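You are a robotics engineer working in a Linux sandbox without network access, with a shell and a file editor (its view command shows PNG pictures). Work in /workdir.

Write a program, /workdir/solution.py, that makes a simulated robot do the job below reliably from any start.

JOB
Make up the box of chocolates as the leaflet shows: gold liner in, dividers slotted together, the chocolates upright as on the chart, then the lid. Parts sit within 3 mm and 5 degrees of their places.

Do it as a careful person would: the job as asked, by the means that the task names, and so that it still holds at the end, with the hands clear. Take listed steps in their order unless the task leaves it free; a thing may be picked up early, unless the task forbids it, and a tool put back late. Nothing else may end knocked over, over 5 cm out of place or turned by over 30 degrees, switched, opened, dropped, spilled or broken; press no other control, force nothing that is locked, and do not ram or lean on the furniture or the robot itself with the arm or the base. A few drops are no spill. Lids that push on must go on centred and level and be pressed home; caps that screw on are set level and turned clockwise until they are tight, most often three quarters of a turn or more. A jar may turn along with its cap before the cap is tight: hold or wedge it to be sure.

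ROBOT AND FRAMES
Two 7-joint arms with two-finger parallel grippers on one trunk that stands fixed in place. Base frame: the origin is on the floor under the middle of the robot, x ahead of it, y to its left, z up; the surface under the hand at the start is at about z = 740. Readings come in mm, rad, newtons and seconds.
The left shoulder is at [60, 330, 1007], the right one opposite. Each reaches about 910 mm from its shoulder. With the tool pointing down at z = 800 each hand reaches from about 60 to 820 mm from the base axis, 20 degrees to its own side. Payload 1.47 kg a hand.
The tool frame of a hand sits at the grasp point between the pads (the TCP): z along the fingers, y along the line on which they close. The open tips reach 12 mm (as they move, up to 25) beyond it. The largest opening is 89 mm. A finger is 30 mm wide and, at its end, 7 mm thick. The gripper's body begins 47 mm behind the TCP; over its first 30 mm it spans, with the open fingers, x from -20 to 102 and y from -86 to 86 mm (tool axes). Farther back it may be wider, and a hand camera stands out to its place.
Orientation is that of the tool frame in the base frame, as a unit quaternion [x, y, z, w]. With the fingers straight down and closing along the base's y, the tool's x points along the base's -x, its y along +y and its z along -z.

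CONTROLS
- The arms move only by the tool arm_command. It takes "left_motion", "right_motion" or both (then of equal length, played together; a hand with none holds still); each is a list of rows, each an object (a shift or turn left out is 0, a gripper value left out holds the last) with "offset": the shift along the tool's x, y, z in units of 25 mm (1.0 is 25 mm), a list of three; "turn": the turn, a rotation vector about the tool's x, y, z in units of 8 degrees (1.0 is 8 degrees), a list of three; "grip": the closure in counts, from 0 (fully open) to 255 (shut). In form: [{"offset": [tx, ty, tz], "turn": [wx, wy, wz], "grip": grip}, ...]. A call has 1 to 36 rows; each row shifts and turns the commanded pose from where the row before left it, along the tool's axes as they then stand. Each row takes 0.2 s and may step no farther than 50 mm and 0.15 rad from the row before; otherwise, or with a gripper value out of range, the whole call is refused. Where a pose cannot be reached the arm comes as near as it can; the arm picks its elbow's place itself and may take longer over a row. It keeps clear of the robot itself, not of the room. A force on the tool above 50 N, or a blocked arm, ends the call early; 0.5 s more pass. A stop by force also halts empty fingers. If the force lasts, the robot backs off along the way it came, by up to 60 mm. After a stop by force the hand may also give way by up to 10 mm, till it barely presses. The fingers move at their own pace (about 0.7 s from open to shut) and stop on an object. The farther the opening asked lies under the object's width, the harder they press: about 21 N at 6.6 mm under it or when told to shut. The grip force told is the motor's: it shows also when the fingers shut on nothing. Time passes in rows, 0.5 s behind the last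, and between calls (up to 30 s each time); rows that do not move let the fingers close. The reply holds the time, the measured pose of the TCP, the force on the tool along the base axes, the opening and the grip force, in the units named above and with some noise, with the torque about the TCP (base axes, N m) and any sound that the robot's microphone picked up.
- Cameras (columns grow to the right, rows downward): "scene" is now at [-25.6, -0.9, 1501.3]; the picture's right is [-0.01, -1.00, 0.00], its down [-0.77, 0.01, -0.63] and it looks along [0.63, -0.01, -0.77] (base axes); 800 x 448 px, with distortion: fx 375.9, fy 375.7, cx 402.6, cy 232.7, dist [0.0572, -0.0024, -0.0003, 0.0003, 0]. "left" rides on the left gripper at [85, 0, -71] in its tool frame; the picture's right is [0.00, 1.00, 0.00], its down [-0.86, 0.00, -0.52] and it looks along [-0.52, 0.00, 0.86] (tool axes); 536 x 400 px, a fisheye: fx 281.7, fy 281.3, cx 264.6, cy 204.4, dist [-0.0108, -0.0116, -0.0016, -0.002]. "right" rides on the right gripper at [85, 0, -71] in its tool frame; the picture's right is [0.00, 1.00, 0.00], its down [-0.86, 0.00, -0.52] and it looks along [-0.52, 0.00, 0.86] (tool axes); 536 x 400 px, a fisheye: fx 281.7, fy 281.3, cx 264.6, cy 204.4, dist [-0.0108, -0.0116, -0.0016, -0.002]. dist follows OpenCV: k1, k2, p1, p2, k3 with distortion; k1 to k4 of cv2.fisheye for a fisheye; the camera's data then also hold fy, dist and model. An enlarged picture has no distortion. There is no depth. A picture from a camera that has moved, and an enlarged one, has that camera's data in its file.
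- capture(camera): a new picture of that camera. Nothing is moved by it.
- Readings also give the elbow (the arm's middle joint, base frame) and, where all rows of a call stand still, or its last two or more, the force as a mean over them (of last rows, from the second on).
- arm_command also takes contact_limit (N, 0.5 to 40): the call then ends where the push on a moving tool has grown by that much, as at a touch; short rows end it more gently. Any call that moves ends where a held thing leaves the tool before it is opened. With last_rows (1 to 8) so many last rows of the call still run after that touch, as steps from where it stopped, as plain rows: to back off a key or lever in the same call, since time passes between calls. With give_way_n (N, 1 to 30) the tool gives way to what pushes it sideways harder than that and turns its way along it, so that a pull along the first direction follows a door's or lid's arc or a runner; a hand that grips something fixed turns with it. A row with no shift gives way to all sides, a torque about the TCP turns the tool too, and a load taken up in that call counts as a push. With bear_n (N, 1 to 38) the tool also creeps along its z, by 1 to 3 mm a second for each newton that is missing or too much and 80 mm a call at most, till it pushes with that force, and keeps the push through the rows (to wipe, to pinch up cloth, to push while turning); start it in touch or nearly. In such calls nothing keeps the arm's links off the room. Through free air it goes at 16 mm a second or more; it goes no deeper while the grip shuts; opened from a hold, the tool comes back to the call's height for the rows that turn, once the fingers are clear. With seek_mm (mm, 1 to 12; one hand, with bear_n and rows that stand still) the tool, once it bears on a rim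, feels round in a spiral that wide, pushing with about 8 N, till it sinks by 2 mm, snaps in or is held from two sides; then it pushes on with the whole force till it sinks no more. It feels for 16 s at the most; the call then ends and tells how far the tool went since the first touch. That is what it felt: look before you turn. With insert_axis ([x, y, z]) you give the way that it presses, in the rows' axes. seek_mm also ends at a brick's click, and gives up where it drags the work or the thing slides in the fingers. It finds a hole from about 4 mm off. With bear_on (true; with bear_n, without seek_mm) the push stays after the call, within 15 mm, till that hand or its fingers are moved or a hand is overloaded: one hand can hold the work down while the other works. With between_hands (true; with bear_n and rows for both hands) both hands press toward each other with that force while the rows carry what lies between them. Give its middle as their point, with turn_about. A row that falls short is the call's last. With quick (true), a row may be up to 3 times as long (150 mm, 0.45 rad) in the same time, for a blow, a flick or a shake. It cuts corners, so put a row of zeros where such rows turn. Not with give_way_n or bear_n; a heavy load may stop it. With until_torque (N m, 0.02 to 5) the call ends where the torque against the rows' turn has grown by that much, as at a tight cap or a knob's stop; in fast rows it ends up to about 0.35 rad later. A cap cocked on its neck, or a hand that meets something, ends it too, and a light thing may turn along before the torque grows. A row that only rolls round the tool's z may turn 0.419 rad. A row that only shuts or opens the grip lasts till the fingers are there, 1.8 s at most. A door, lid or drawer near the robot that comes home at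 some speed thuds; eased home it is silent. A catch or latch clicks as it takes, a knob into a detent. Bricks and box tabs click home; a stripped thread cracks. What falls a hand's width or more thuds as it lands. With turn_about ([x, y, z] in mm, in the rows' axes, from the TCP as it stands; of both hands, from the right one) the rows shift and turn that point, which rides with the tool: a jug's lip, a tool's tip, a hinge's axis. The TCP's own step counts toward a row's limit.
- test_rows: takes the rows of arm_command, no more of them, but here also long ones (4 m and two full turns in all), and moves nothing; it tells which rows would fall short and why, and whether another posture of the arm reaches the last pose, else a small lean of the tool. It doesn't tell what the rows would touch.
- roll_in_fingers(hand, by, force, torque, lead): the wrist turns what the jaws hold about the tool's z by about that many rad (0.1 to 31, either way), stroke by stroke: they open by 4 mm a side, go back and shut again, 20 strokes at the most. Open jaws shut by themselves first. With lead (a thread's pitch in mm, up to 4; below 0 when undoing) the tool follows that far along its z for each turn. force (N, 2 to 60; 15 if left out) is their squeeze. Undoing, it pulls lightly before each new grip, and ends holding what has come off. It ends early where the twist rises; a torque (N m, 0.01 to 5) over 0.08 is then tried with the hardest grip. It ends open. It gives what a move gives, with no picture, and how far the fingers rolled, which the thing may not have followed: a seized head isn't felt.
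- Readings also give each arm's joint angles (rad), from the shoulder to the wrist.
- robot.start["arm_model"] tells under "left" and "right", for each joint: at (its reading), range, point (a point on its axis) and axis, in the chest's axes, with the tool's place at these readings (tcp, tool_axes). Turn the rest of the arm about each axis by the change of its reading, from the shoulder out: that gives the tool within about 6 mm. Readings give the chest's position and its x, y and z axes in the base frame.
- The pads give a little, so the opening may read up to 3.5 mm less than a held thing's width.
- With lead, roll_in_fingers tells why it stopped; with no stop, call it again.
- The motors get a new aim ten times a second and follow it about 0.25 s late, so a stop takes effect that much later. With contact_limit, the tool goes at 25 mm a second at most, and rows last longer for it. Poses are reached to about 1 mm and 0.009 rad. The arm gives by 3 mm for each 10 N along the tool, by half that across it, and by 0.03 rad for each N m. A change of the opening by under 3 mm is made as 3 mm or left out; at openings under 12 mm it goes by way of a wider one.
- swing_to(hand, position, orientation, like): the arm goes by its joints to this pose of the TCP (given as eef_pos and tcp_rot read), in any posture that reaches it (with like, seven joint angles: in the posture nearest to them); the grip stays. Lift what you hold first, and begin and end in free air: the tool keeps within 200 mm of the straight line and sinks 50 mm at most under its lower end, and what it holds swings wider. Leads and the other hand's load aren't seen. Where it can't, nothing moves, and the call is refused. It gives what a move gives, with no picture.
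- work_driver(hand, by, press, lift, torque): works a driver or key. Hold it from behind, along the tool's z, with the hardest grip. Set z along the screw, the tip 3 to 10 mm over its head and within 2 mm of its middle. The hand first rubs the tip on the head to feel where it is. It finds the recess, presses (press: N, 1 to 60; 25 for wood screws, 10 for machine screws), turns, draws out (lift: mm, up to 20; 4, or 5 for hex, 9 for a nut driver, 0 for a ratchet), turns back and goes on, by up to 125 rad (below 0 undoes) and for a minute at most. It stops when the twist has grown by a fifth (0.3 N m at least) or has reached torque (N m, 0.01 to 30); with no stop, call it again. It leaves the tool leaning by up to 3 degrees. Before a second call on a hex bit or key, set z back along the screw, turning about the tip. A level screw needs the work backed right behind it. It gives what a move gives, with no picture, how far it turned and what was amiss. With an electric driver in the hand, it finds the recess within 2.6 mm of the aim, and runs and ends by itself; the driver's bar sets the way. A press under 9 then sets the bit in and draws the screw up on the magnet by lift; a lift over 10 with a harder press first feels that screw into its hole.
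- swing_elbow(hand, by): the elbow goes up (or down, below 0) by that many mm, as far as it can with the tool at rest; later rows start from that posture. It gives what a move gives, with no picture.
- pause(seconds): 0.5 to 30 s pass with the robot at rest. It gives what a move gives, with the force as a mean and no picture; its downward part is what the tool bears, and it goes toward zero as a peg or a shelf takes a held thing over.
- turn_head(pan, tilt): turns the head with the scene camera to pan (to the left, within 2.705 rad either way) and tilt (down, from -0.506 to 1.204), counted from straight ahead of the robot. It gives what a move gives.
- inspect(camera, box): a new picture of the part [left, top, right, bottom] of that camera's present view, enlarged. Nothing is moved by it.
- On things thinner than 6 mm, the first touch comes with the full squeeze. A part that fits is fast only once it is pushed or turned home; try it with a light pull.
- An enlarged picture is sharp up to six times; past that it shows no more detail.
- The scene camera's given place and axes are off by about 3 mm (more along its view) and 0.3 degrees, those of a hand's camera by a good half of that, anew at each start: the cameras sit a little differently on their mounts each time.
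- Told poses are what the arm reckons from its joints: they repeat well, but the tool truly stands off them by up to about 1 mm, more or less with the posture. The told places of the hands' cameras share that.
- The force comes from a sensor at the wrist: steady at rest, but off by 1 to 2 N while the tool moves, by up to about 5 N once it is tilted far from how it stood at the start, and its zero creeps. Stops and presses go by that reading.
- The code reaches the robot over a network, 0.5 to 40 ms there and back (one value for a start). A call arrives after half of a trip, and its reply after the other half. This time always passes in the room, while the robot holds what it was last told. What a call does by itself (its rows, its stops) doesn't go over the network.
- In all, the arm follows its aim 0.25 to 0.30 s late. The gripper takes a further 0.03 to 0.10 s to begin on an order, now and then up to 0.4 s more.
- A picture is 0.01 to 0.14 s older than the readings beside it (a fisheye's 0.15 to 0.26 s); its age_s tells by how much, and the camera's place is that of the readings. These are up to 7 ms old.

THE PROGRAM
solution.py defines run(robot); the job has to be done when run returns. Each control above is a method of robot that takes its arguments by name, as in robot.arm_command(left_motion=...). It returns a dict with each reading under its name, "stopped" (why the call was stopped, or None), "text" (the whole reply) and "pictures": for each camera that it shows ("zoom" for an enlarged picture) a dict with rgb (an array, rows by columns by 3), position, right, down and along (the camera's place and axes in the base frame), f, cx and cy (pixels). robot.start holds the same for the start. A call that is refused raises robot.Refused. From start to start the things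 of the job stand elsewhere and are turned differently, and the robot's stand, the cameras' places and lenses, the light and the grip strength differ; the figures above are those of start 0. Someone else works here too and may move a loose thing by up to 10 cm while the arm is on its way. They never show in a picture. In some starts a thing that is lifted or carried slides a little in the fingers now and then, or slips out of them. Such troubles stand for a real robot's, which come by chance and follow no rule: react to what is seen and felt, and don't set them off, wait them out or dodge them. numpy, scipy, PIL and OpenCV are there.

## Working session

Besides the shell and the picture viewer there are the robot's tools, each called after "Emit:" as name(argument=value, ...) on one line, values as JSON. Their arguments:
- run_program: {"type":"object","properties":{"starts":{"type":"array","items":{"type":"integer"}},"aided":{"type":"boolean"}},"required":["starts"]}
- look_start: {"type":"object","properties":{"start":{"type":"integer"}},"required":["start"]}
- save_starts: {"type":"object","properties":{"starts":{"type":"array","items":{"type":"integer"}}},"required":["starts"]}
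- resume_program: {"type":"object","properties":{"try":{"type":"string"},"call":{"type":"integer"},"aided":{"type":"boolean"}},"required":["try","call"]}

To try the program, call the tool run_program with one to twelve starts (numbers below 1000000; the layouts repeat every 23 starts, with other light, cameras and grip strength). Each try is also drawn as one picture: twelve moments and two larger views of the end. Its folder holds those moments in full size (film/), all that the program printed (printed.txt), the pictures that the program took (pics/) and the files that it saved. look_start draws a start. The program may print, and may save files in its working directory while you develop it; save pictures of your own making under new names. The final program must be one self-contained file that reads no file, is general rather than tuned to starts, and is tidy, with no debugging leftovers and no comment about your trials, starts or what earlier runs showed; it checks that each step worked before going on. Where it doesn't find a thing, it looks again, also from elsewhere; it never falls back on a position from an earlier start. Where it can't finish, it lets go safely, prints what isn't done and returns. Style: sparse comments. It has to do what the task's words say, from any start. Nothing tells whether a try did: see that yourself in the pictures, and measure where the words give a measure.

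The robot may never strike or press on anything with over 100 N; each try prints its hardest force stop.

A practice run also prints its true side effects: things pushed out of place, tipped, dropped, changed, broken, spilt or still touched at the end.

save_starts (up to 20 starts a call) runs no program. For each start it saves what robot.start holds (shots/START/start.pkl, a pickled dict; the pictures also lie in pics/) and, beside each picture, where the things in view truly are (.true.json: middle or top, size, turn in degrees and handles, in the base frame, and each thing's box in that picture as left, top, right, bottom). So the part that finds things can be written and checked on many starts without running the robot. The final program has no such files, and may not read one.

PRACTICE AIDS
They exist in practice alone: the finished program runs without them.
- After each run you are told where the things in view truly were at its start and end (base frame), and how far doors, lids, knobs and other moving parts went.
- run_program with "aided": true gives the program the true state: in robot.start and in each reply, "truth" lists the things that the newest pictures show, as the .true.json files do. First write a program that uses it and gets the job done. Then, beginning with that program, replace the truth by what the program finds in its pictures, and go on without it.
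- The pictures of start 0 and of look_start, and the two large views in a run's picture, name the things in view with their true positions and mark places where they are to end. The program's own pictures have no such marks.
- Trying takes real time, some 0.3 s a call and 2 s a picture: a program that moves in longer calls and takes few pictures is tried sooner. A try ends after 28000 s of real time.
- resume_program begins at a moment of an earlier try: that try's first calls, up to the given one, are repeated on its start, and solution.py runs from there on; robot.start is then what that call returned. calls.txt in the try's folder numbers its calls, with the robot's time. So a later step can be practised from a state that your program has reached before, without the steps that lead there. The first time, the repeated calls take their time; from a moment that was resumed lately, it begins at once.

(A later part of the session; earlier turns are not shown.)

```bash
cd /workdir; cat src/c_arm.py src/d_grasp.py
```

```text
# ---------------------------------------------------------------- arms

HOME_POSTURE = [-0.67, -0.6, 0, 2.47, 0, 1.25, 0]


def tool_down(p, yaw):
    """Fingers straight down, with the tool's x (the camera's side) along that heading."""
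    return pose(p, (yaw + np.pi) * Z) @ DOWN


def row(shift=(0, 0, 0), turn=(0, 0, 0)):
    return {'offset': (np.asarray(shift) / 25).tolist(), 'turn': (np.degrees(turn) / 8).tolist()}


class Arm:
    def __init__(self, robot, side):
        start = robot.start
        self.robot, self.side, self.sign = robot, side, 1 if side == 'left' else -1
        self.shoulder = (np.array(start['chest position'])
                         + np.array(start['arm_model'][side]['point'][0]) @ np.array(start['chest axes']))
        self.camera = start['pictures'][side]
        self.read(start)
        self.mount = inv(self.tool) @ camera_pose(self.camera)
        self.home = self.join(np.array([300, 520 * self.sign, 1000, 0, 0, 0, 0]))
        self.load, self.grasp, self.hold, self.width = None, None, np.eye(4), 0.0
        self.cramped = False

    def read(self, reply):
        self.tool = pose(reply[self.side + '_eef_pos'], Rotation.from_quat(reply[self.side + '_tcp_rot']).as_matrix())
        self.opening = reply[self.side + '_gripper_width']
        self.squeeze = reply[self.side + '_finger_force']
        self.force = np.array(reply[self.side + '_contact_force'])
        self.joints = reply[self.side + '_joint angles']
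        self.wrist = self.sign * self.joints[6]
        self.elbow = np.array(reply[self.side + '_elbow'])
        self.time = reply['time_s']

    def bulk(self):
        """Points all over the hand and its load, in the tool's frame."""
        load = [apply(self.hold, skin(self.load.shape.blocks, 7.0))] if self.load else []
        return np.vstack([hand_points(round(self.opening))] + load)

    def outward(self, p):
        return np.arctan2(p[1] - self.shoulder[1], p[0] - self.shoulder[0])

    def stretch(self, T):
        """Distance from shoulder to wrist that a tool pose needs; the arm is straight at 649 mm."""
        d = T[:3, 3] - 247 * T[:3, 2] - self.shoulder
        along = d @ T[:3, 2]
        return np.hypot(along, np.linalg.norm(d - along * T[:3, 2]) - 76)

    def split(self, T):
        """Place, lean and twist of a tool pose. The twist is 0 with the camera outward and can't pass +-pi."""
        lean = unit(np.cross(-Z, T[:3, 2])) * angle(-Z, T[:3, 2])
        twist = yaw_of(pose(turn=-lean) @ T) - self.outward(T[:3, 3])
        return np.concatenate([T[:3, 3], lean, [(twist + np.pi) % (2 * np.pi) - np.pi]])

    def join(self, v):
        return turned(tool_down(v[:3], self.outward(v) + v[6]), v[3:6], v[:3])

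    def reaches(self, T, limit=636):
        return 170 < self.stretch(T) < limit and abs(self.split(T)[6]) < 2.8

    def path(self, start, goal, twist, step):
        """Poses from start to goal, a row apart, that keep the wrist within its range."""
        a, b = self.split(start), self.split(goal)
        if abs(a[6]) > 2.4:
            a[6] += 2 * np.pi * round((twist - a[6]) / (2 * np.pi))
        distance, turn = gap(start, goal)
        spin = rotvec(inv(start) @ goal)

        def at(share):
            T = self.join(a + (b - a) * share)
            return pose(T[:3, 3], (start @ pose(turn=spin * share))[:3, :3]) if turn < 0.5 and distance < 150 else T

        shares = np.linspace(0, 1, 21)
        poses = [at(share) for share in shares]
        rows = np.cumsum([0] + [max(np.divide(gap(A, B), (step, 0.125))) + 1e-6 for A, B in zip(poses, poses[1:])])
        return [at(share) for share in np.interp(np.linspace(0, rows[-1], int(rows[-1]) + 2)[1:], rows, shares)]

    def rows(self, goals, step, most=1000):
        poses, twist = [self.tool], self.wrist
        for goal in goals:
            if max(np.divide(gap(poses[-1], goal), (0.1, 0.001))) > 1:
                poses += self.path(poses[-1], goal, twist, step) + [goal]
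                twist = self.split(goal)[6]
        poses = poses[:-1:len(poses) // most + 1] + poses[-1:]
        changes = [inv(A) @ B for A, B in zip(poses, poses[1:])]
        return [row(change[:3, 3], rotvec(change)) for change in changes]

    def can_go(self, *goals):
        reply = self.robot.test_rows(**{self.side + '_motion': self.rows(goals, 42.0, 34) + [row()]})
        return not any('fall short' in key for key in reply)

    def holds(self):
        return self.load is not None and abs(self.opening - self.width) < min(2.0, 0.6 * self.width)

    def play(self, rows, watch=True, **limits):
        """Runs the rows; returns why they were stopped, if they were."""
        for i in range(0, len(rows), 36):
            reply = self.robot.arm_command(**{self.side + '_motion': rows[i:i + 36]}, **limits)
            self.read(reply)
            if self.load:
                self.load.pose = self.tool @ self.hold
                if watch and not self.holds():
                    raise Trouble(f'the {self.load.name} slipped in the fingers')
            if reply['stopped'] or any('out of reach' in key for key in reply):
                break
        return reply['stopped']

    def go(self, *goals, **limits):
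        stopped = self.play(self.rows(goals, 30.0 if self.load else 42.0) + [row()] * 3, **limits)
        if stopped:
            raise Trouble(f'the {self.side} arm was stopped: {stopped}')
        if max(np.divide(gap(self.tool, goals[-1]), (6, 0.06))) > 1:
            self.cramped = True
            raise Trouble(f'the {self.side} arm fell short')

    def unwind(self):
        """After leaning far out the wrist may come back turned over, which brings joints to their ends."""
        if self.cramped or (abs(self.joints[4]) > 1.6 and self.joints[5] < 0):
            for _ in range(int((960 - self.tool[2, 3]) / 30)):
                self.play([row(30 * self.tool[2, :3])])
            self.cramped = False
            self.read(self.robot.swing_to(hand=self.side, position=self.home[:3, 3].tolist(), like=HOME_POSTURE,
                                          orientation=Rotation.from_matrix(self.home[:3, :3]).as_quat().tolist()))
            self.play([row()])

    def raise_elbow(self, sway):
        """Move by move the elbow sags to one side, which brings the shoulder to the end of its range."""
        if abs((self.elbow - self.shoulder) @ heading(self.outward(self.tool[:3, 3]) + np.pi / 2)) > sway:
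            self.read(self.robot.swing_elbow(hand=self.side, by=300))

    def trim(self, goal, near=0.6, level=0.007, tries=12):
        """Makes up a small error. A move ends up to half a step (1 mm, half a degree) off along each
        axis, by chance; so the axes that are still off are moved aside and back till they come right."""
        limits = np.broadcast_to(near, 3).tolist() + np.broadcast_to(level, 3).tolist()
        for count in range(tries):
            miss = np.concatenate([goal[:3, 3] - self.tool[:3, 3], rotvec(goal @ inv(self.tool))])
            off = abs(miss) > limits
            if not off.any():
                return True
            aside = off * np.array([1.7, 1.7, 1.7, 0.014, 0.014, 0.014]) * (abs(miss) < 2 * np.array([1, 1, 1, 0.009, 0.009, 0.009]))
            steps = np.array([aside, off * miss * (0.5 if count else 1) - aside]).reshape(2, 2, 3) @ self.tool[:3, :3]
            if self.play([row(*steps[0]), row(), row(*steps[1]), row()]):
                break
        return False

    def feel(self, way, far, force=2.5, step=2.0):
        """Moves along way till it touches; returns whether it did."""
        count = max(1, int(np.ceil(far / step)))
        return self.play([row(way @ self.tool[:3, :3] * far / count)] * count, contact_limit=force) is not None

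    def grip(self, opening):
        self.play([{'grip': int(np.clip(round((89.3 - opening) / 0.352), 0, 255))}, row()])

    def calibrate(self):
        """Finds how the camera really sits, from the outline of the finger tips."""
        shifts = []
        for opening in (89, 30):
            self.grip(opening)
            shape = finger_tips(self.opening)
            views = self.look(apply(self.tool, corners(shape.lo + [-4, -4, 18], shape.hi + 4)))
            for view in views:
                view.screens = []
            seen, quality = fit(views, shape, self.tool, [1.8, 1.8, 1.8, 3e-4, 3e-4, 3e-4])
            if quality > 0.7:
                shifts.append((self.tool[:3, 3] - seen[:3, 3]) @ self.tool[:3, :3])
        if shifts:
            self.mount = shifted(self.mount, np.mean(shifts, 0))

    def look(self, points):
        """Enlarged pictures of these points from where the hand is."""
        uv = lens(self.camera, apply(inv(self.tool @ self.mount), points))
        centre = np.array([self.camera['cx'], self.camera['cy']])
        first, last = np.maximum(centre - [235, 190], 0), np.minimum(centre + [235, 175], self.camera['rgb'].shape[1::-1])
        lo = np.clip(uv.min(0), first, last - 20)
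        hi = np.clip(uv.max(0), lo + 20, last)
        us, vs = [np.linspace(a, b, int((b - a) / 300) + 2).astype(int).tolist() for a, b in zip(lo, hi)]
        views, screens = [], [(gripper(self.opening), self.tool)]
        load = [(self.load.shape, self.load.pose)] if self.load else []
        for left, right in zip(us, us[1:]):
            for top, bottom in zip(vs, vs[1:]):
                picture = self.robot.inspect(camera=self.side, box=[left, top, right, bottom])['pictures']['zoom']
                views.append(View(picture, self.tool @ self.mount, screens + load))
        return views


# ---------------------------------------------------------------- ways to take hold

class Grasp:
    """A tool pose, how wide to open for it, the width to be felt there and the opening to ask for.
    With sink, the finger tips are meant to end on the ground, within so many mm of the pose."""

    def __init__(self, tool, opening, width, asked, cost, sink=0.0, turn=None):
        self.tool, self.opening, self.width, self.asked, self.cost = tool, opening, width, asked, cost
        self.sink, self.turn = sink, turn
        self.arm, self.tries, self.askew = None, 0, False

    def has_room(self, heights):
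        """Whether the fingers can come down and, if they are to shut, meet nothing else on their way."""
        opened = room(heights, apply(self.tool, hand_points(round(self.opening))))
        if opened < 0.5 - self.sink or self.asked:
            return opened >= 0.5 - self.sink
        return room(heights, apply(self.tool, hand_points(round(self.width)))) > min(opened, 2 * self.sink) - 0.7 * self.sink


def pinch(point, along, pitch, width, low, aside=None):
    """The tool pose that grips at point with its pads along a level direction, its fingers pitched toward that
    direction and the lowest corner of their tips `low` mm under the point."""
    aside = np.clip(20 * pitch, -8, 8) if aside is None else aside
    depth = (low - 15 * abs(np.sin(pitch)) + aside * np.sin(pitch)) / np.cos(pitch)
    upright = pose(point, np.stack([along, np.cross(along, Z), -Z], 1))
    return upright @ pose(turn=pitch * Y) @ pose([aside, 0, depth - tip_reach(width)])


def wall_grasps(tray):
    width = 2.8 if tray.shape is BOX else 1.8
    a, b, top = tray.shape.hi - [width / 2, width / 2, 0]
    spots = [((x, s * b, top), X) for s in (-1, 1) for x in (0, -30, 30, -60, 60)]
    spots += [((s * a, y, top), Y) for s in (-1, 1) for y in (0, -43, 43)]
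    for point, along in spots:
        lever = 0.03 * abs(point @ along) + 0.02 * abs(point @ (X + Y - along))
        for pitch in (0, 0.15, 0.3, 0.45, 0.6):
            for side in (-1, 1):
                tool = tray.pose @ pinch(point, side * along, pitch, width, 7.5 + 2 * pitch)
                yield Grasp(tool, 14, width, 0, lever + 3 * pitch)


def face_grasps(T):
    """By its faces at the top edge of a divider, where the fingers will find room in the box and the camera sees an end."""
    for x in (0, 42):
        for side in (-1, 1):
            for pitch in (0, 0.15, 0.3):
                yield Grasp(T @ pinch(side * x * X + 18 * Z, side * X, pitch, 2, 9.0), 13, 2.0, 0, 10 * pitch + x / 20)


def strip_grasps(divider):
    """A divider that doesn't stand the right way up is taken from above, across whatever width it offers, and near
    an end, to leave room for the other hand. Level tips climb onto one that lies, so they are pitched corner down."""
    T, half = divider.pose, divider.shape.hi[0]
    if T[2, 2] > 0.9:
        yield from face_grasps(T)
    across = unit(np.cross(Z, T[:3, 0]))
    frame = pose(divider.middle, np.stack([T[:3, 0], across, np.cross(T[:3, 0], across)], 1))
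    width, height = abs(frame[:3, 1:3].T @ T[:3, 1:3]) @ [2, 18]
    low, sink = (0.0, 0.0) if width < 10 else (height / 2, 2.8)
    pitches = {0.5: 0, 0.75: 1, -0.45: 1.5, 0: 10} if sink else {0: 0, 0.15: 1.5, 0.3: 3}
    for x in np.linspace(-1, 1, 17) * (half - 6 if sink else half + 2):
        slot = sink and abs(x - divider.shape.slots[:, 0]).min() < 8
        for side in (-1, 1):
            for pitch, cost in pitches.items():
                tool = frame @ pinch(x * X, side * X, pitch, width, low, 15 * np.sign(pitch) if sink else None)
                cost += 6 + abs(side * x + np.copysign(54, pitch)) / 25 + 3 * slot + 2 * (abs(x) > half)
                for spare in (12, 6):
                    yield Grasp(tool, max(width + spare, 13), width, 0, cost + 2 * (spare < 10), sink, 0.0)


def bow_grasps(lid):
    for along, opening, width, asked, cost in ((X, 34, 17.7, 10, 0.0), (Y, 80, 57.0, 53.8, 1.0)):
        for pitch in (0, 0.1, 0.2, 0.3, 0.4, 0.5, 0.6):
            for side in (-1, 1):
                tool = lid.pose @ pinch(31 * Z, side * along, pitch, width, 7.5, 12 * pitch)
                yield Grasp(tool, opening, width, asked, cost + 3 * pitch)


def sweet_grasps(sweet, level):
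    """Straight down and high on the cup, for the box; else any way that brings it nearer and more upright."""
    axis = sweet.pose[:3, 2]
    rim = sweet.place + 1.3 * axis
    low = rim[2] - sweet.place[2] + 8.0
    if sweet.tilt < 0.8:
        for yaw in np.arange(24) * np.pi / 12:
            crooked = 3 * abs(np.cross(heading(yaw), Z) @ axis)
            if level:
                yield Grasp(pinch(rim, heading(yaw), 0, 26, 3.5), 40, 26.5, 23.5, -10)
            for aside, opening in ((-9, 40), (9, 40), (0, 31), (-9, 31), (9, 31)):
                yield Grasp(pinch(rim, heading(yaw), 0, 26, 4.5, aside), opening, 26.5, 23, crooked + 8 - opening / 10, turn=0.0)
            for pitch in np.arange(0, 1.15, 0.14):
                for rise in (0, 2):
                    yield Grasp(pinch(rim + rise * Z, heading(yaw), pitch, 26, low), 42, 26.5, 23, crooked + 2 * pitch + rise, turn=0.0)
        return
    for yaw in np.arange(24) * np.pi / 12:
        width = 26.5 - 5 * (np.cross(heading(yaw), Z) @ axis) ** 2
        for aside in (0, -9, 9):
            yield Grasp(pinch(sweet.place, heading(yaw), 0, 26, 3.5, aside), 36, width, 18, 30 + abs(aside) / 9, turn=0.0)
    pitches = np.arange(-0.5, 1.15, 0.2)
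    for yaw in np.arange(0, 2 * np.pi, np.pi / (12 if sweet.tilt > 2.8 else 1)) + np.arctan2(axis[1], axis[0]):
        lean = np.arctan2(axis @ heading(yaw), axis[2])
        for first in pitches:
            for last in pitches:
                left = abs((lean - last + first + np.pi) % (2 * np.pi) - np.pi)
                aside = np.clip(10 * first, -4, 7)
                cost = 4 * max(left, 0.15) + 0.5 * (abs(first) + abs(last))
                for rise in (0, 2):
                    yield Grasp(pinch(rim + rise * Z, heading(yaw), first, 26, low, aside), 42, 26.5, 22, cost + rise, turn=last - first)
```

```bash
cd /workdir; cat src/e_place.py
```

```text
# ---------------------------------------------------------------- finding, fetching and carrying things

def lifted(T, level):
    return shifted(T, max(level - T[2, 3], 0) * Z)


def alike(T, other):
    """Of a pose and the same half turned, the one that is turned more like the other."""
    return min((T, T @ HALF_TURN), key=lambda T: gap(T, other)[1])


class Workplace:
    """Keeps track of what lies where, and moves the arms among it."""

    def __init__(self, robot):
        self.robot = robot
        self.arms = [Arm(robot, side) for side in HANDS]
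        self.box, self.liner = Thing(BOX, None, 'box'), Thing(LINER, None, 'liner')
        self.lid, self.rack = Thing(LID, None, 'lid'), Thing(RACK, None, 'rack')
        self.dividers = [Thing(shape, None, name + ' divider') for shape, name in 2 * [(LONG, 'long')] + 3 * [(SHORT, 'short')]]
        self.sweets, self.packed, self.racked, self.filled = [], [], list(self.dividers), {}
        self.head, self.head_fix, self.before = None, np.eye(4), None
        self.mishaps, self.lost_at = 0, pose([550, 0, TABLE])
        self.survey, self.board, self.fixed = None, None, np.full(MAP.shape[:2], TABLE + 100)

    @property
    def things(self):
        parts = [self.box, self.liner, self.lid, self.rack, *self.dividers, *self.sweets, *self.filled.values()]
        return [thing for thing in parts if thing.pose is not None]

    @property
    def base(self):
        """The part that the next one goes into."""
        return self.liner if self.liner in self.packed else self.box

    def move_base(self, T):
        change = T @ inv(self.base.pose)
        for thing in [self.box, *self.packed, *self.filled.values()]:
            thing.pose = change @ thing.pose

    def heights(self, margin, without=()):
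        tops = [thing.top() for thing in self.things if not self.holder(thing) and thing not in without]
        return ndimage.maximum_filter(np.maximum.reduce([self.fixed] + tops), 2 * round(margin / CELL) + 1)

    def travel(self, arm, goal, clear=12.0):
        """Up as far as is needed, across and down; the other arm makes way."""
        if gap(goal, arm.home)[0] > 1:
            self.park(self.other(arm))
        if not arm.load:
            arm.raise_elbow(140)
        arm.go(*self.route(arm, goal, clear))

    def route(self, arm, goal, clear=12.0):
        heights, points = self.heights(12), arm.bulk()
        level = min(arm.tool[2, 3], goal[2, 3])
        while True:
            start, end = lifted(arm.tool, level), lifted(goal, level)
            lack = clear - min(room(heights, apply(T, points)) for T in [start] + arm.path(start, end, arm.wrist, 12))
            if lack <= 0 or level > 1080:
                return start, end, goal
            level += lack + 1

    def park(self, arm):
        arm.unwind()
        if gap(arm.tool, arm.home)[0] > 10:
            self.travel(arm, arm.home, 30.0)
            arm.raise_elbow(100)

    def behold(self, arm, points, far, yaw=None, aside=0.0, earlier=()):
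        """Pictures of these points from about that far beyond the TCP, that far to its side and well apart from earlier ones."""
        arm.unwind()
        middle, heights = (points.min(0) + points.max(0)) / 2, self.heights(12)
        yaw = arm.outward(middle) if yaw is None else yaw
        ways = [(pitch, turn) for pitch in np.arange(0, 1.1, 0.15) for turn in np.arange(-np.pi, np.pi, np.pi / 8)]
        for pitch, turn in sorted(ways, key=lambda way: 4 * way[0] + abs(way[1])):
            for side in (1, -1):
                T = tool_down(middle, yaw + turn) @ pose(turn=pitch * Y) @ pose([0.32 * far - 62 - aside / 3, side * aside, -far])
                apart = all(abs((view.place - apply(T, arm.mount[:3, 3])) @ heading(yaw + np.pi / 2)) > aside for view in earlier)
                if apart and arm.reaches(T) and room(heights, apply(T, arm.bulk())) > 12:
                    self.travel(arm, T)
                    return arm.look(points)
        raise Trouble('there is no place to look from')

    def other(self, arm):
        return self.arms[arm is self.arms[0]]

    def nearest(self, point):
        return min(self.arms, key=lambda arm: np.linalg.norm(arm.shoulder - point) + 100 * (arm.load is not None))

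    def look_twice(self, points, far, yaw=None, aside=50):
        arm = self.nearest(points.mean(0))
        views = self.behold(arm, points, far, yaw, aside)
        return views + self.behold(arm, points, far, yaw, aside, views)

    def head_look(self, points):
        uv = lens(self.head, apply(inv(self.head_fix @ camera_pose(self.head)), points))
        last = np.array(self.head['rgb'].shape[1::-1]) - 1
        box = np.concatenate([np.clip(uv.min(0), 0, last - 10), np.clip(uv.max(0), 10, last)])
        picture = self.robot.inspect(camera='scene', box=box.astype(int).tolist())['pictures']['zoom']
        return View(picture, self.head_fix @ camera_pose(picture))

    def overview(self):
        for arm in self.arms:
            self.park(arm)
        return [self.head_look(corners((x0, y0, TABLE), (x1, y1, TABLE + 30)))
                for x0, x1 in ((270, 640), (600, 1040)) for y0, y1 in ((170, 590), (-190, 230), (-550, -130))]

    def begin(self):
        """Brings the three cameras into agreement, by the fingers and by two corners of the board."""
        for arm in self.arms:
            arm.calibrate()
        self.robot.turn_head(pan=0.03 + 0.08 * np.sin(2 * self.mishaps), tilt=0.9)
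        self.head = self.robot.capture(camera='scene')['pictures']['scene']
        views = self.overview()
        rough = Survey(views).find_board()
        board = pose([*rough[:2, 3], TABLE], yaw_of(rough) * Z)
        close = [view for arm in self.arms for view in self.behold(
            arm, apply(board, corners((-200, 300 * arm.sign, 0), (-40, 460 * arm.sign, 8))), 170)]
        exact, quality = fit(close, BOARD, board, [5, 5, 0.3, 0.001, 0.001, 0.008])
        self.board = exact if quality > 0.5 else board
        self.head_fix = self.board @ inv(rough)
        for view in views:
            view.move(self.head_fix)
        self.look_round(views)

    def look_round(self, views=None):
        """Finds all the parts anew."""
        survey = self.survey = Survey(views or self.overview())
        survey.furnish(self.board)
        for thing in (self.lid, self.liner):
            if thing not in self.packed and not self.holder(thing):
                thing.pose = survey.find(thing.shape, over=[self.base] * (self.base.pose is not None))
        if self.lid not in self.packed and not self.holder(self.box):
            T = survey.find(self.base.shape, beside=[self.lid] * (self.lid.pose is not None))
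            if T is not None and self.base.pose is None:
                self.box.pose = T
            elif T is not None:
                T = alike(T, self.base.pose) @ pose((self.base.pose - self.box.pose)[2, 3] * Z)
                if abs(apply(T, self.base.shape.corners) - self.base.outline())[:, :2].max() > 10:
                    self.move_base(T)
        if self.rack.pose is None:
            self.find_rack()
        self.sweets = [sweet for sweet in self.sweets if self.holder(sweet)]
        self.sweets += survey.find_chocolates(self.things, 12 - len(self.filled) - len(self.sweets))
        self.fixed = survey.clutter(self.things)

    def find_rack(self):
        pink = [divider for divider in self.racked if divider.shape is SHORT]
        T = self.survey.find_rack(len(pink), self.packed)
        if self.rack.pose is None and T is None:
            self.look_elsewhere(self.rack)
        elif self.rack.pose is None:
            self.rack.pose = T
        elif T is not None:
            T = alike(T, self.rack.pose) @ pose(15 * (3 - len(pink)) * Y)
            self.rack.pose = T if max(np.divide(gap(T, self.rack.pose), (10, 0.1))) > 1 else self.rack.pose
        for divider, slot in zip(self.dividers, (3, 2, 1, 0, -1)):
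            if divider in self.racked:
                divider.pose = self.rack.pose @ pose(30 * slot * Y)

    def look_elsewhere(self, thing):
        """Looks with the hands, from high over each half of the table, for a part that the head doesn't see."""
        for arm in self.arms:
            for ahead in (-120, 40):
                middle = apply(self.board, [ahead, 220 * arm.sign, 0])
                survey = Survey(self.behold(arm, corners(middle - 300 * (X + Y), middle + 300 * (X + Y)), 330))
                survey.ground = self.survey.ground
                thing.pose = survey.find_rack() if thing is self.rack else survey.find(thing.shape)
                if thing.pose is not None:
                    return
        raise Trouble(f"the {thing.name} doesn't show")

    def scan(self, views, middle, reach):
        """The chocolates that a hand's pictures show within reach (x, y) of a point."""
        heights, fits = self.heights(6, self.sweets), []
        for x in np.arange(-reach[0], reach[0] + 1, 15):
            for y in np.arange(-reach[1], reach[1] + 1, 15):
                point = middle + [x, y, 0]
                point[2] = min(heights[cells(point)], TABLE + 36) + HEIGHT / 2
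                fits.append(fit_chocolate(views, point, [4, 4, 4], count=80))
        fits = [fit_chocolate(views, sweet.place, [2, 2, 3]) for sweet in distinct(fits, 1.2, views)]
        rises = [sweet.place[2] - self.survey.ground[cells(sweet.place)] for sweet in fits]
        return distinct([sweet for sweet, rise in zip(fits, rises) if rise > (6.5 if sweet.quality > 2.6 else 30)], 2.0, views)

    def holder(self, thing):
        return next((arm for arm in self.arms if arm.load is thing), None)

    def recover(self):
        """Draws the hands back, with what they still hold, and looks at the table again."""
        for arm in self.arms:
            arm.play([row(), row()], watch=False)
            if arm.load and not arm.holds():
                self.lost_at = pose([*arm.load.middle[:2], TABLE + 9], yaw_of(arm.load.pose) * Z)
                arm.load.pose, arm.load = None, None
            if not arm.load:
                arm.grip(max(arm.opening + 3, 13))
            arm.unwind()
            arm.go(lifted(arm.tool, min(arm.tool[2, 3] + 50, 850)))
        if self.board is not None:
            self.look_round()

    def covers(self, thing):
        """The things near one that may hide some of it."""
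        return [(other.shape, other.pose, 0.3) for other in self.things
                if other is not thing and not self.holder(other) and np.linalg.norm(other.place - thing.place) < 170]

    def ground_under(self, thing):
        return self.survey.ground[cells(apply(thing.pose, skin([(thing.shape.lo - 3, thing.shape.hi + 3)], 5.0)))]

    def is_level(self, thing):
        """Whether a thing rests on even ground."""
        ground = self.ground_under(thing)
        return np.ptp(ground) < 1 and thing.place[2] + thing.shape.lo[2] < ground.max() + 6

    def locate(self, thing, views, unsure):
        """Fits a loose thing to a hand's pictures, starting within about `unsure` mm of it."""
        level = self.is_level(thing)
        if thing.shape is SWEET:
            found = fit_chocolate(views, thing.place, [unsure, unsure, 1.5 if level else 3.0])
            if found.quality < 2.6:
                found = max([found] + self.scan(views, thing.place, (15, 15)), key=lambda sweet: sweet.quality)
            if found.quality < 2.0:
                raise Trouble('a chocolate is not where it was')
            thing.pose, thing.kind, thing.quality = found.pose, found.kind, found.quality
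            lowest = self.ground_under(thing).min() + HEIGHT / 2 + 2.8 * np.sin(thing.tilt) ** 2 * (thing.tilt > 0.8)
            sunk = views[-1].at_height(views[-1].project(thing.place), lowest)
            if thing.tilt < 0.8 and self.is_level(thing):
                thing.pose = fit_chocolate(views, sunk, [1, 1, 0.05], Z, 0.01).pose
            elif thing.place[2] < lowest:
                thing.pose = fit_chocolate(views, sunk, [1, 1, 0.05], thing.pose[:3, 2], 0.1).pose
            return
        if thing in self.dividers:
            spread = [1.5 * unsure, unsure, 0.3, 0.02, 0.003, 0.006 * unsure]
        else:
            spread = [unsure, unsure] + ([1.0, 0.003, 0.003] if level else [1.5, 0.02, 0.02]) + [0.01 * unsure]
        T, quality = sure_fit(views, thing.shape, thing.pose, spread, self.covers(thing), pose(thing.place, yaw_of(thing.pose) * Z))
        if quality < 0.8 and thing not in self.dividers:
            askew = sure_fit(views, thing.shape, thing.pose, [3, 3, 3, 0.04, 0.04, 0.03], self.covers(thing))
            T, quality = max((T, quality), askew, key=lambda result: result[1])
        if quality < 0.65:
            raise Trouble(f'the {thing.name} is not where it was')
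        if thing in self.racked:
            change = turned(pose((T - thing.pose)[:3, 3] * [1, 1, 0]), yaw_of(T @ inv(thing.pose)) * Z, T[:3, 3])
            for other in [self.rack, *self.racked]:
                other.pose = change @ other.pose
        thing.pose = T

    def whim(self, grasp):
        """After repeated mishaps other grasps get their turn."""
        return np.clip(self.mishaps - 1, 0, 3) * np.sin(2.4 * self.mishaps + 2 * yaw_of(grasp.tool) + grasp.tool[:2, 3].sum() / 30)

    def delivers(self, arm, thing):
        """Whether this arm could bring a thing to its place."""
        return True

    def choose(self, thing):
        """The best grasp that an arm reaches with room to spare."""
        if thing.shape is SWEET:
            grasps = sweet_grasps(thing, self.is_level(thing) and thing.tilt < 0.1)
        else:
            grasps = {BOX: wall_grasps, LINER: wall_grasps, LID: bow_grasps}.get(thing.shape, strip_grasps)(thing)
        options, able = [], [arm for arm in self.arms if self.delivers(arm, thing)]
        for grasp in grasps:
            for arm in able if grasp.turn is None else self.arms:
                stretch = max(arm.stretch(grasp.tool), arm.stretch(shifted(grasp.tool, 45 * Z)))
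                if stretch < (632 if grasp.turn is None else 643) and arm.reaches(grasp.tool, 643):
                    cost = grasp.cost + 0.3 * abs(arm.split(grasp.tool)[6]) + stretch / 400
                    cost += max(stretch - 610, 0) / 40 + max(stretch - 630, 0) / 4
                    cost += self.whim(grasp) - 0.4 * (gap(arm.tool, grasp.tool)[0] < 200)
                    options.append((cost, len(options), arm, grasp))
        tight, wide = self.heights(2, [thing]), self.heights(8, [thing])
        best = (np.inf, None, None)
        for cost, _, arm, grasp in sorted(options):
            if cost > best[0]:
                break
            cost += 1.5 * (not grasp.has_room(wide))
            if cost < best[0] and grasp.has_room(tight):
                best = (cost, arm, grasp)
        if best[1] is None:
            raise Trouble(f'no hand can take the {thing.name}')
        best[2].arm = best[1]
        return best[2]

    def pick(self, thing):
        """Looks at a thing, takes it and lifts it; returns the grasp."""
        arm = self.holder(thing)
        if arm:
            arm.grasp.tries += 1
            if arm.grasp.tries < 3:
                return arm.grasp
            self.lay_down(arm)
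            raise Trouble(f'the {thing.name} sat badly in the fingers')
        if thing.pose is None:
            self.look_elsewhere(thing)
        arm, yaw = self.nearest(thing.place), None
        with contextlib.suppress(Trouble):
            grasp = self.choose(thing)
            arm, yaw = grasp.arm, yaw_of(grasp.tool)
        far, aside = (75, 60) if thing.shape is SWEET or thing in self.dividers else (120, 0)
        views = self.behold(arm, thing.outline(24), far, yaw, aside)
        self.locate(thing, views, 3.0)
        try:
            grasp = self.choose(thing)
        except Trouble:
            self.move_lid_from(thing)
            raise
        for _ in range(4):
            arm, above = grasp.arm, shifted(grasp.tool, 45 * Z)
            arm.grip(grasp.opening)
            self.travel(arm, above)
            latest = arm.look(thing.outline(16 if thing.shape is SWEET else 6))
            before = thing.pose
            self.locate(thing, latest, 1.5)
            views = latest + views * bool(np.linalg.norm(thing.place - before[:3, 3]) < 7)
            if thing.shape is SWEET and len(views) > len(latest):
                self.locate(thing, views, 1.0)
            grasp = self.choose(thing)
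            distance, turn = gap(shifted(grasp.tool, 45 * Z), above)
            if grasp.arm is arm and distance < 8 and turn < 0.3:
                break
        arm = grasp.arm
        arm.grip(grasp.opening)
        self.travel(arm, shifted(grasp.tool, 25 * Z), 0.0)
        arm.trim(shifted(grasp.tool, 25 * Z), 0.7)
        arm.feel(-Z, arm.tool[2, 3] - grasp.tool[2, 3] + 2 * grasp.sink, 2.5 if grasp.sink else 5.0)
        if arm.tool[2, 3] - grasp.tool[2, 3] > 2.5:
            raise Trouble(f'the fingers met something at the {thing.name}')
        if grasp.sink:
            arm.grip(grasp.width - 2.5)
        self.close_on(arm, thing, grasp)
        arm.go(shifted(arm.tool, 20 * Z))
        return grasp

    def move_lid_from(self, thing):
        """Takes the lid away if it lies on a thing or close beside it."""
        if thing is not self.lid and self.lid.pose is not None:
            points = apply(inv(self.lid.pose) @ thing.pose, skin(thing.shape.blocks, 10.0))
            if (abs(points) < LID.hi + 25)[:, :2].all(1).any():
                self.lay_down(self.pick(self.lid).arm)

    def close_on(self, arm, thing, grasp):
        self.racked = [divider for divider in self.racked if divider is not thing]
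        arm.grip(grasp.asked)
        least = 1.0 if thing in self.dividers else max(0.5 * grasp.width, grasp.asked + 1)
        if not least < arm.opening < 1.1 * grasp.width + 1.5 + grasp.sink:
            raise Trouble(f'the {thing.name} is not in the fingers')
        miss = inv(arm.tool) @ grasp.tool
        arm.hold = pose(miss[:3, 3] * [1, 0, 1], rotvec(miss) * Y) @ inv(grasp.tool) @ thing.pose
        arm.load, arm.grasp, arm.width = thing, grasp, arm.opening
        if thing in self.dividers:
            # The pads roll a divider till its faces or its edges lie flat on them.
            roll = (np.arctan2(arm.hold[1, 2], arm.hold[1, 1]) + np.pi / 2 * (arm.opening < 10)) % np.pi - np.pi / 2
            arm.hold = arm.hold @ turned(np.eye(4), roll * X, 9 * Z)
            grasp.askew = abs(roll) > 1.0 or 5 < arm.opening < 16

    def let_go(self, arm, opening=13):
        arm.load = None
        arm.grip(max(arm.opening + 7, opening))
        arm.go(shifted(arm.tool, 40 * Z))

    def lay_down(self, arm):
        """Sets what the hand holds on even, empty ground."""
        thing, heights = arm.load, self.heights(8)
        spots, far = self.free_spots(thing.shape.hi[1::-1] + 28, thing)
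        along = arm.hold[:3, abs(arm.hold[0, :2]).argmax()]
        level = tool_down([0, 0, 0], 0) @ pose(turn=np.arctan(along[2] / along[0]) * Y)
        for spot in spots[np.argsort(far + 2 * np.maximum(400 - spots[:, 0], 0))[::10]]:
            for yaw in (-np.pi / 2, np.pi / 2):
                T = pose(turn=(yaw - yaw_of(level @ arm.hold)) * Z) @ level
                T = shifted(T, spot - apply(T @ arm.hold, thing.shape.corners.mean(0)))
                rise = 12 - room(heights, apply(T, arm.bulk()))
                if rise < 40 and arm.reaches(shifted(T, rise * Z)):
                    self.travel(arm, shifted(T, rise * Z))
                    arm.feel(-Z, 22)
                    return self.let_go(arm)
        raise Trouble(f'there is no room to lay the {thing.name} down')

    def see_load(self, arm, views):
        """Finds how the load sits in the fingers; it may have slid."""
        thing = arm.load
        for view in views:
            view.screens = view.screens[:1]
        if thing.shape is SWEET:
            found = fit_chocolate(views, thing.place, [0.15, 0.15, 1.5], thing.pose[:3, 2], 0.03)
            T = found.pose if found.quality > 1.5 else thing.pose
        else:
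            spread = [1.5, 0.4, 1.0, 0.04, 0.02, 0.008]
            if thing in self.dividers:
                spread = [3.0, 0.15, 1.0, 0.002, 0.005, 0.002] if arm.opening < 6 else [1.5, 0.2, 0.7, 0.04, 0.02, 0.002]
            T, quality = sure_fit(views, thing.shape, thing.pose, spread, (), arm.tool @ pose(20 * Z))
            if quality < 0.45:
                raise Trouble(f"the {thing.name} doesn't show in the fingers")
        thing.pose, arm.hold = T, inv(arm.tool) @ T

    def see_base(self, views, unsure=1.0):
        base = self.base
        tilt = [min(unsure, 1.0), 0.002, 0.002] if self.is_level(self.box) else [1.0, 0.01, 0.01]
        T, quality = sure_fit(views, base.shape, base.pose, [unsure, unsure, *tilt, 0.01 * unsure], self.covers(base))
        if quality < 0.65:
            raise Trouble('the box is not where it was')
        self.move_base(T)

    def free_spots(self, size, without):
        """Points of the map with even, empty ground that far round them (x, y)."""
        heights, window = self.heights(0, [without]), (np.array(size) // CELL * 2 + 1).astype(int)
        even = ndimage.maximum_filter(heights, window) - ndimage.minimum_filter(self.survey.ground, window) < 0.5
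        spots = np.dstack([MAP[..., :2], self.survey.ground])[::3, ::3][even[::3, ::3]]
        return spots, np.max([np.linalg.norm((spots - arm.shoulder)[:, :2], axis=1) for arm in self.arms], 0)
```

```bash
cd /workdir; sed -n 1,270p src/f_job.py
```

```text
# ---------------------------------------------------------------- the job

CHART_ROWS = (('raspberry', 'white', 'green tea', 'dark'),
              ('gold foil', 'strawberry', 'strawberry', 'gold foil'),
              ('dark', 'green tea', 'white', 'raspberry'))
PITCH, BOX_FLOOR, LINER_FLOOR, OFF_CENTRE = 42.0, 3.6, 2.1, 2.6
CELLS = [(kind, np.array([(column - 1.5) * PITCH, (1 - line) * PITCH, LINER_FLOOR + HEIGHT / 2]))
         for line, kinds in enumerate(CHART_ROWS) for column, kind in enumerate(kinds)]
DIVIDER_SEATS = ([pose([0, y, LINER_FLOOR]) for y in (-PITCH / 2, PITCH / 2)]
                 + [pose([x, 0, LINER_FLOOR], np.pi / 2 * Z) for x in (0, -PITCH, PITCH)])
TIME_ALLOWED = 3600.0
APPROACH = [pose(step) for step in ([0, 0, -150], [-20, 0, -70], [0, 0, -45])]


class Job(Workplace):
    def __init__(self, robot):
        super().__init__(robot)
        self.stock_known, self.failed_at = True, []

    def check_time(self):
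        if max(arm.time for arm in self.arms) > TIME_ALLOWED:
            raise Trouble('it has taken too long')

    def easier(self, arm, T):
        """Of a pose for the load and the same half turned, the one that suits the arm."""
        def effort(T):
            tool = T @ inv(arm.hold)
            return 100 * (not arm.reaches(tool)) + abs(arm.split(tool)[6]) + arm.stretch(tool) / 200
        return min((T, T @ HALF_TURN), key=effort)

    def station_box(self):
        """Sets the box on even ground that both arms reach."""
        spots, far = self.free_spots((68 + 22, 89 + 22), self.box)
        if not len(spots):
            return
        spot = spots[np.argmin(far + 2 * np.maximum(450 - spots[:, 0], 0))]
        arm = self.pick(self.box).arm
        goal = self.easier(arm, pose(spot, np.pi / 2 * Z))
        arm.go(shifted(arm.tool, 15 * Z))
        self.see_load(arm, arm.look(self.box.outline(10)))
        self.travel(arm, shifted(goal, 12 * Z) @ inv(arm.hold), 20.0)
        arm.feel(-Z, 16)
        self.let_go(arm)
        self.box.pose = pose([*self.box.place[:2], spot[2]], yaw_of(self.box.pose) * Z)

    def look_along(self, arm, over):
        """A divider's end is hard to tell from what lies behind it, so it is pictured before three backgrounds."""
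        views, points = [], apply(inv(arm.tool), arm.load.outline(14))
        points[:, 0] = np.maximum(points[:, 0], 0)
        for T in (over @ pose(45 * X), over @ pose(-25 * X), over):
            if arm.reaches(T):
                before = arm.tool
                self.travel(arm, T)
                for view in views:
                    view.move(arm.tool @ inv(before))
                views += arm.look(apply(arm.tool, points))
        self.see_load(arm, views)
        self.see_base(arm.look(self.liner.outline(6)), 1.5)

    def look_past(self, arm, over):
        """Liner and lid hide the base: they are held aside, turned as they will go on, to see both."""
        views, across = [], unit(over[:3, 1] * [1, 1, 0])
        bulge = (apply(over @ arm.hold, [0, 0, 0]) - over[:3, 3]) @ across
        for side in (-1, 1):
            T = shifted(over, 95 * side * across - 35 * unit(over[:3, 0] * [1, 1, 0]))
            T = lifted(T, T[2, 3] + 13 - room(self.heights(6), apply(T, arm.bulk())))
            if side * bulge > -10 and arm.stretch(T) < 640:
                self.travel(arm, T, 18.0)
                self.see_load(arm, arm.look(arm.load.outline(8)))
                views += arm.look(self.box.outline(12))
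        self.see_base(views, 2.5)

    def lower(self, arm, seat, hover, near, level):
        """Brings the load over its seat on the base and feels its way down; tries again where it stands on a rim."""
        thing = arm.load
        seat = inv(self.base.pose) @ self.easier(arm, self.base.pose @ seat)

        def goal(rise, aside=(0, 0)):
            return self.base.pose @ pose([*aside, rise]) @ seat @ inv(arm.hold)

        for aside in 2 * max(near[:2]) * np.array([(0, 0), (0, 0), (1, 1), (-1, -1), (1, -1), (-1, 1)]):
            if thing in self.dividers:
                self.look_along(arm, goal(hover + 30))
                arm.go(goal(hover + 4), goal(hover))
                self.see_base(arm.look(self.liner.outline(6)), 0.3)
            else:
                self.look_past(arm, goal(hover + 6))
                self.travel(arm, goal(hover), 18.0)
                self.see_load(arm, arm.look(thing.outline(8)))
            arm.trim(goal(hover, aside), near, level, 25)
            arm.feel(-self.base.pose[:3, 2], hover + 6, 2.0, 1.2)
            if thing is self.lid:
                arm.feel(-Z, max(apply(inv(self.base.pose @ seat), thing.place)[2], 1), 3.5, 1.0)
            self.note('lowered', (inv(self.base.pose @ seat) @ thing.pose))
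            if apply(inv(self.base.pose @ seat), thing.place)[2] < 5:
                return self.base.pose @ seat
            arm.go(shifted(arm.tool, (goal(hover + 6) - arm.tool)[2, 3] * Z))
        raise Trouble(f"the {thing.name} doesn't go home")

    def confirm(self, arm, thing, seat):
        """Looks whether a part that has been let go sits in its place."""
        views = self.behold(arm, thing.outline(16), 110, yaw_of(arm.tool), 60 if thing in self.dividers else 30)
        thing.pose, quality = sure_fit(views, thing.shape, seat, [1, 1, 1.5, 0.015, 0.015, 0.01], self.covers(thing))
        miss = (thing.outline() - apply(seat, thing.shape.corners)) @ self.base.pose[:3, :3]
        self.note('confirm', abs(miss).max(0), quality)
        if quality < 0.65 or abs(miss).max() > 3.5:
            raise Trouble(f"the {thing.name} doesn't sit right")
        self.packed.append(thing)

    def fit_liner(self):
        arm = self.pick(self.liner).arm
        seat = self.lower(arm, pose(BOX_FLOOR * Z), 14.0, [0.3, 0.3, 1.0], [0.007, 0.007, 0.003])
        self.let_go(arm)
        self.confirm(arm, self.liner, seat)
        self.liner.pose = pose([*self.liner.place[:2], seat[2, 3]], yaw_of(self.liner.pose) * Z) if self.is_level(self.box) else self.liner.pose

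    def seek(self, divider):
        """Finds a divider that has strayed: where the table has changed since it stood in the rack, else on its way to the box."""
        before, gone = self.before
        last = (0.7, self.lost_at) if divider.pose is None else (1.0, pose(divider.middle - 9 * Z, yaw_of(divider.pose) * Z))
        divider.pose, shape, found = None, divider.shape, (None, 0.75)
        self.racked = [other for other in self.racked if other is not divider]
        self.fixed = self.survey.clutter(self.things)
        places = [(score, pose(self.survey.seen_at(point, TABLE + 18), yaw * Z), 0.5)
                  for point, yaw, score in self.survey.changes(before, gone, (gone.place + self.box.place) / 2)]
        places += [(*last, 0.5), (0.5, gone.pose, 0.5)]
        places += [(0, shifted(gone.pose, share * (self.box.place - gone.place)), np.pi / 2) for share in (0.25, 0.6, 1)]
        taken = [other.pose for other in self.dividers if other is not divider]
        for _, T, sweep in sorted(places, key=lambda place: -place[0]):
            for far, spare in ((160, 60), (110, 25)):
                near = Thing(shape, T)
                views = self.look_twice(near.outline(spare), far, yaw_of(T), 60)
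                T, quality = find_strip(views, shape, near.pose, sweep, self.covers(near), taken)
                self.note('seek', near.place, np.degrees(yaw_of(near.pose)), '->', *(() if T is None else (apply(T, 9 * Z), np.degrees([yaw_of(T), angle(T[:3, 2], Z)]))), quality)
                if quality < 0.6 or room(self.heights(4), apply(T, skin(shape.blocks, 4.0))) > 5:
                    break
            else:
                found = max(found, (T, quality, views), key=lambda result: result[1])
            if found[1] > 0.82:
                break
        if found[0] is None:
            raise Trouble(f"the {divider.name} doesn't show")
        if self.lid.pose is not None:
            T, quality = fit(found[2], LID, self.lid.pose, [2, 2, 0.5, 0.003, 0.003, 0.015], self.covers(self.lid))
            self.lid.pose = T if quality > 0.75 else self.lid.pose
        divider.pose = found[0]
        self.fixed = self.survey.clutter(self.things)

    def drag(self, divider):
        """Where the fingers have no room beside a lying divider, they press on it and slide it; returns whether they did."""
        bare, tight, wide = (self.heights(margin, [divider]) for margin in (0, 2, 2 if self.mishaps < 5 else 6))
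        along, middle = unit(divider.pose[:3, 0] * [1, 1, 0]), divider.middle
        body = apply(divider.pose, skin(divider.shape.blocks, 4.0))
        spots = middle + np.outer([0, -25, 25, -50, 50], divider.pose[:3, 0])
        shifts = [a * along + b * np.cross(Z, along) for a in (0, -30, 30, -60, 60) for b in (0, -8, 8, -16, 16, -30, 30)]
        arm, least = self.nearest(middle), min(room(bare, body), 0) - 1.5
        for shift in sorted(shifts, key=np.linalg.norm):
            grasps = strip_grasps(Thing(divider.shape, shifted(divider.pose, shift)))
            if min(room(bare, body + shift * share) for share in (0.5, 1)) < least or not any(
                    grasp.cost < (11 if shift.any() else 16) and arm.reaches(grasp.tool) and grasp.has_room(wide) for grasp in grasps):
                continue
            if not shift.any():
                return False
            shift = shift + 4 * unit(shift)
            for T in [pinch(spot + 2 * unit(shift), side * along, 0, 0, -1) for spot in spots for side in (-1, 1)]:
                if arm.reaches(T) and min(room(tight, apply(T, hand_points(0)) + shift * share) for share in (0, 1)) > 0:
                    self.note('drag', shift)
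                    arm.grip(0)
                    self.travel(arm, shifted(T, 14 * Z), 5.0)
                    arm.feel(-Z, 19)
                    arm.play([row()] * 3 + [row(shift @ arm.tool[:3, :3] / 16)] * 16 + [row()], bear_n=4)
                    arm.go(shifted(arm.tool, 30 * Z))
                    return True
        return False

    def meeting(self, giver, taker):
        """Where the hands can lean toward each other to pass a divider on: the giver's pose and the taker's grasp."""
        held, heights, options = inv(giver.hold), self.heights(12), []
        hand = spatial.KDTree(apply(held, hand_points(round(giver.opening) + 7)))
        roll = np.arctan2(held[1, 2], -held[2, 2]) / 2
        spots, far = self.free_spots((20, 20), giver.load)
        frames = [pose(spot, yaw * Z) @ pose(turn=turn * X)
                  for spot in spots[np.argsort(far + 2 * np.maximum(450 - spots[:, 0], 0))[:600:100]]
                  for yaw in np.add.outer([0, np.pi], [-0.5, 0, 0.5]).ravel() for turn in (-roll, np.pi - roll)]
        for grasp in face_grasps(np.eye(4)):
            clear = min(hand.query(apply(grasp.tool @ step, hand_points(20)))[0].min() for step in APPROACH + [np.eye(4)])
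            for T in frames if clear > 6 else ():
                tools = {giver: T @ held, taker: T @ grasp.tool}
                rise = 25 - min(room(heights, apply(tool, arm.bulk())) for arm, tool in tools.items())
                tools = {arm: shifted(tool, rise * Z) for arm, tool in tools.items()}
                if all(arm.reaches(tool) and arm.sign * tool[1, 2] < -0.3 and tool[2, 2] < 0.3 for arm, tool in tools.items()):
                    twist = max(abs(arm.split(tool)[6]) for arm, tool in tools.items())
                    options.append((grasp.cost + max(15 - clear, 0) / 3 + rise / 30 + 2 * twist, len(options), tools, grasp))
        self.park(taker)
        for _, _, tools, grasp in sorted(options)[8 * giver.grasp.tries:][:40]:
            first, *rest = [tools[taker] @ step for step in APPROACH]
            if giver.can_go(*self.route(giver, tools[giver])) and taker.can_go(*self.route(taker, first), *rest, tools[taker]):
                return tools[giver], grasp
        return None, None

    def hand_over(self, giver):
        """The other hand takes a divider by its top edge; returns that arm, or None where it can't."""
        divider, taker = giver.load, self.other(giver)
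        with contextlib.suppress(Trouble):
            self.see_load(giver, giver.look(divider.outline(8)))
        tool, grasp = self.meeting(giver, taker)
        if grasp is None:
            return None
        self.travel(giver, tool)
        taker.grip(20)
        taker.go(*self.route(taker, divider.pose @ grasp.tool @ APPROACH[0]))
        try:
            views = []
            for step in APPROACH[1:]:
                taker.go(divider.pose @ grasp.tool @ step)
                views += taker.look(divider.outline(8))
            hand = [(gripper(giver.opening), giver.tool, 1.0)]
            T, quality = sure_fit(views, divider.shape, divider.pose, [1.5, 1, 1, 0.05, 0.015, 0.015], hand)
            self.note('hand over', inv(divider.pose) @ T, quality, giver.split(giver.tool)[3:], taker.split(taker.tool)[3:])
            if quality < 0.6:
                raise Trouble(f"the {divider.name} doesn't show to the other hand")
            divider.pose, grasp.tool, grasp.arm = T, T @ grasp.tool, taker
            taker.go(grasp.tool @ pose(-15 * Z))
            taker.trim(grasp.tool @ pose(-15 * Z), 0.5)
            taker.feel(taker.tool[:3, 2], 15, 3.0)
            self.close_on(taker, divider, grasp)
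            giver.load = None
        finally:
            idle = taker if giver.load else giver
            idle.grip(max(idle.opening + 7, 20))
            idle.go(idle.tool @ pose(-120 * Z))
        return taker

    def take_divider(self, divider):
        """Returns the arm that holds the divider upright by its top edge."""
        if self.before is None:
            self.before = Survey(self.overview()), Thing(divider.shape, divider.pose)
        elif divider in self.racked and self.mishaps < 3:
            self.find_rack()
        elif not self.holder(divider):
            self.seek(divider)
            if abs(divider.pose[2, 2]) < 0.4 and self.drag(divider):
                raise Trouble(f'there was no room to take the {divider.name}')
        grasp = self.pick(divider)
        arm = None if grasp.askew else grasp.arm if grasp.turn is None else self.hand_over(grasp.arm)
        if arm is None:
            self.lay_down(grasp.arm)
            raise Trouble(f'the {divider.name} was askew in the fingers')
        return arm

    def fit_divider(self, divider, seat):
        arm = self.take_divider(divider)
        across = abs((self.base.pose @ seat)[:3, 1])
        near, level = (0.45 - 0.3 * across, 0.0015) if divider.shape is LONG else (0.3 + 0.2 * across, 0.005)
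        seat = self.lower(arm, seat, 21.5, [*near[:2], 1.0], [0.007, 0.007, level])
        self.let_go(arm)
        self.confirm(arm, divider, seat)
        divider.pose, self.before = seat, None

    def cell(self, index):
        return apply(self.liner.pose, CELLS[index][1])

    def free_cells(self, sweet, arm):
        others = [other.place for other in self.sweets if other is not sweet]
        return [index for index, (kind, _) in enumerate(CELLS)
                if kind == sweet.kind and index not in self.filled and arm.stretch(tool_down(self.cell(index) + 45 * Z, 0)) < 632
                and all(np.linalg.norm((place - self.cell(index))[:2]) > 30 for place in others)]
```

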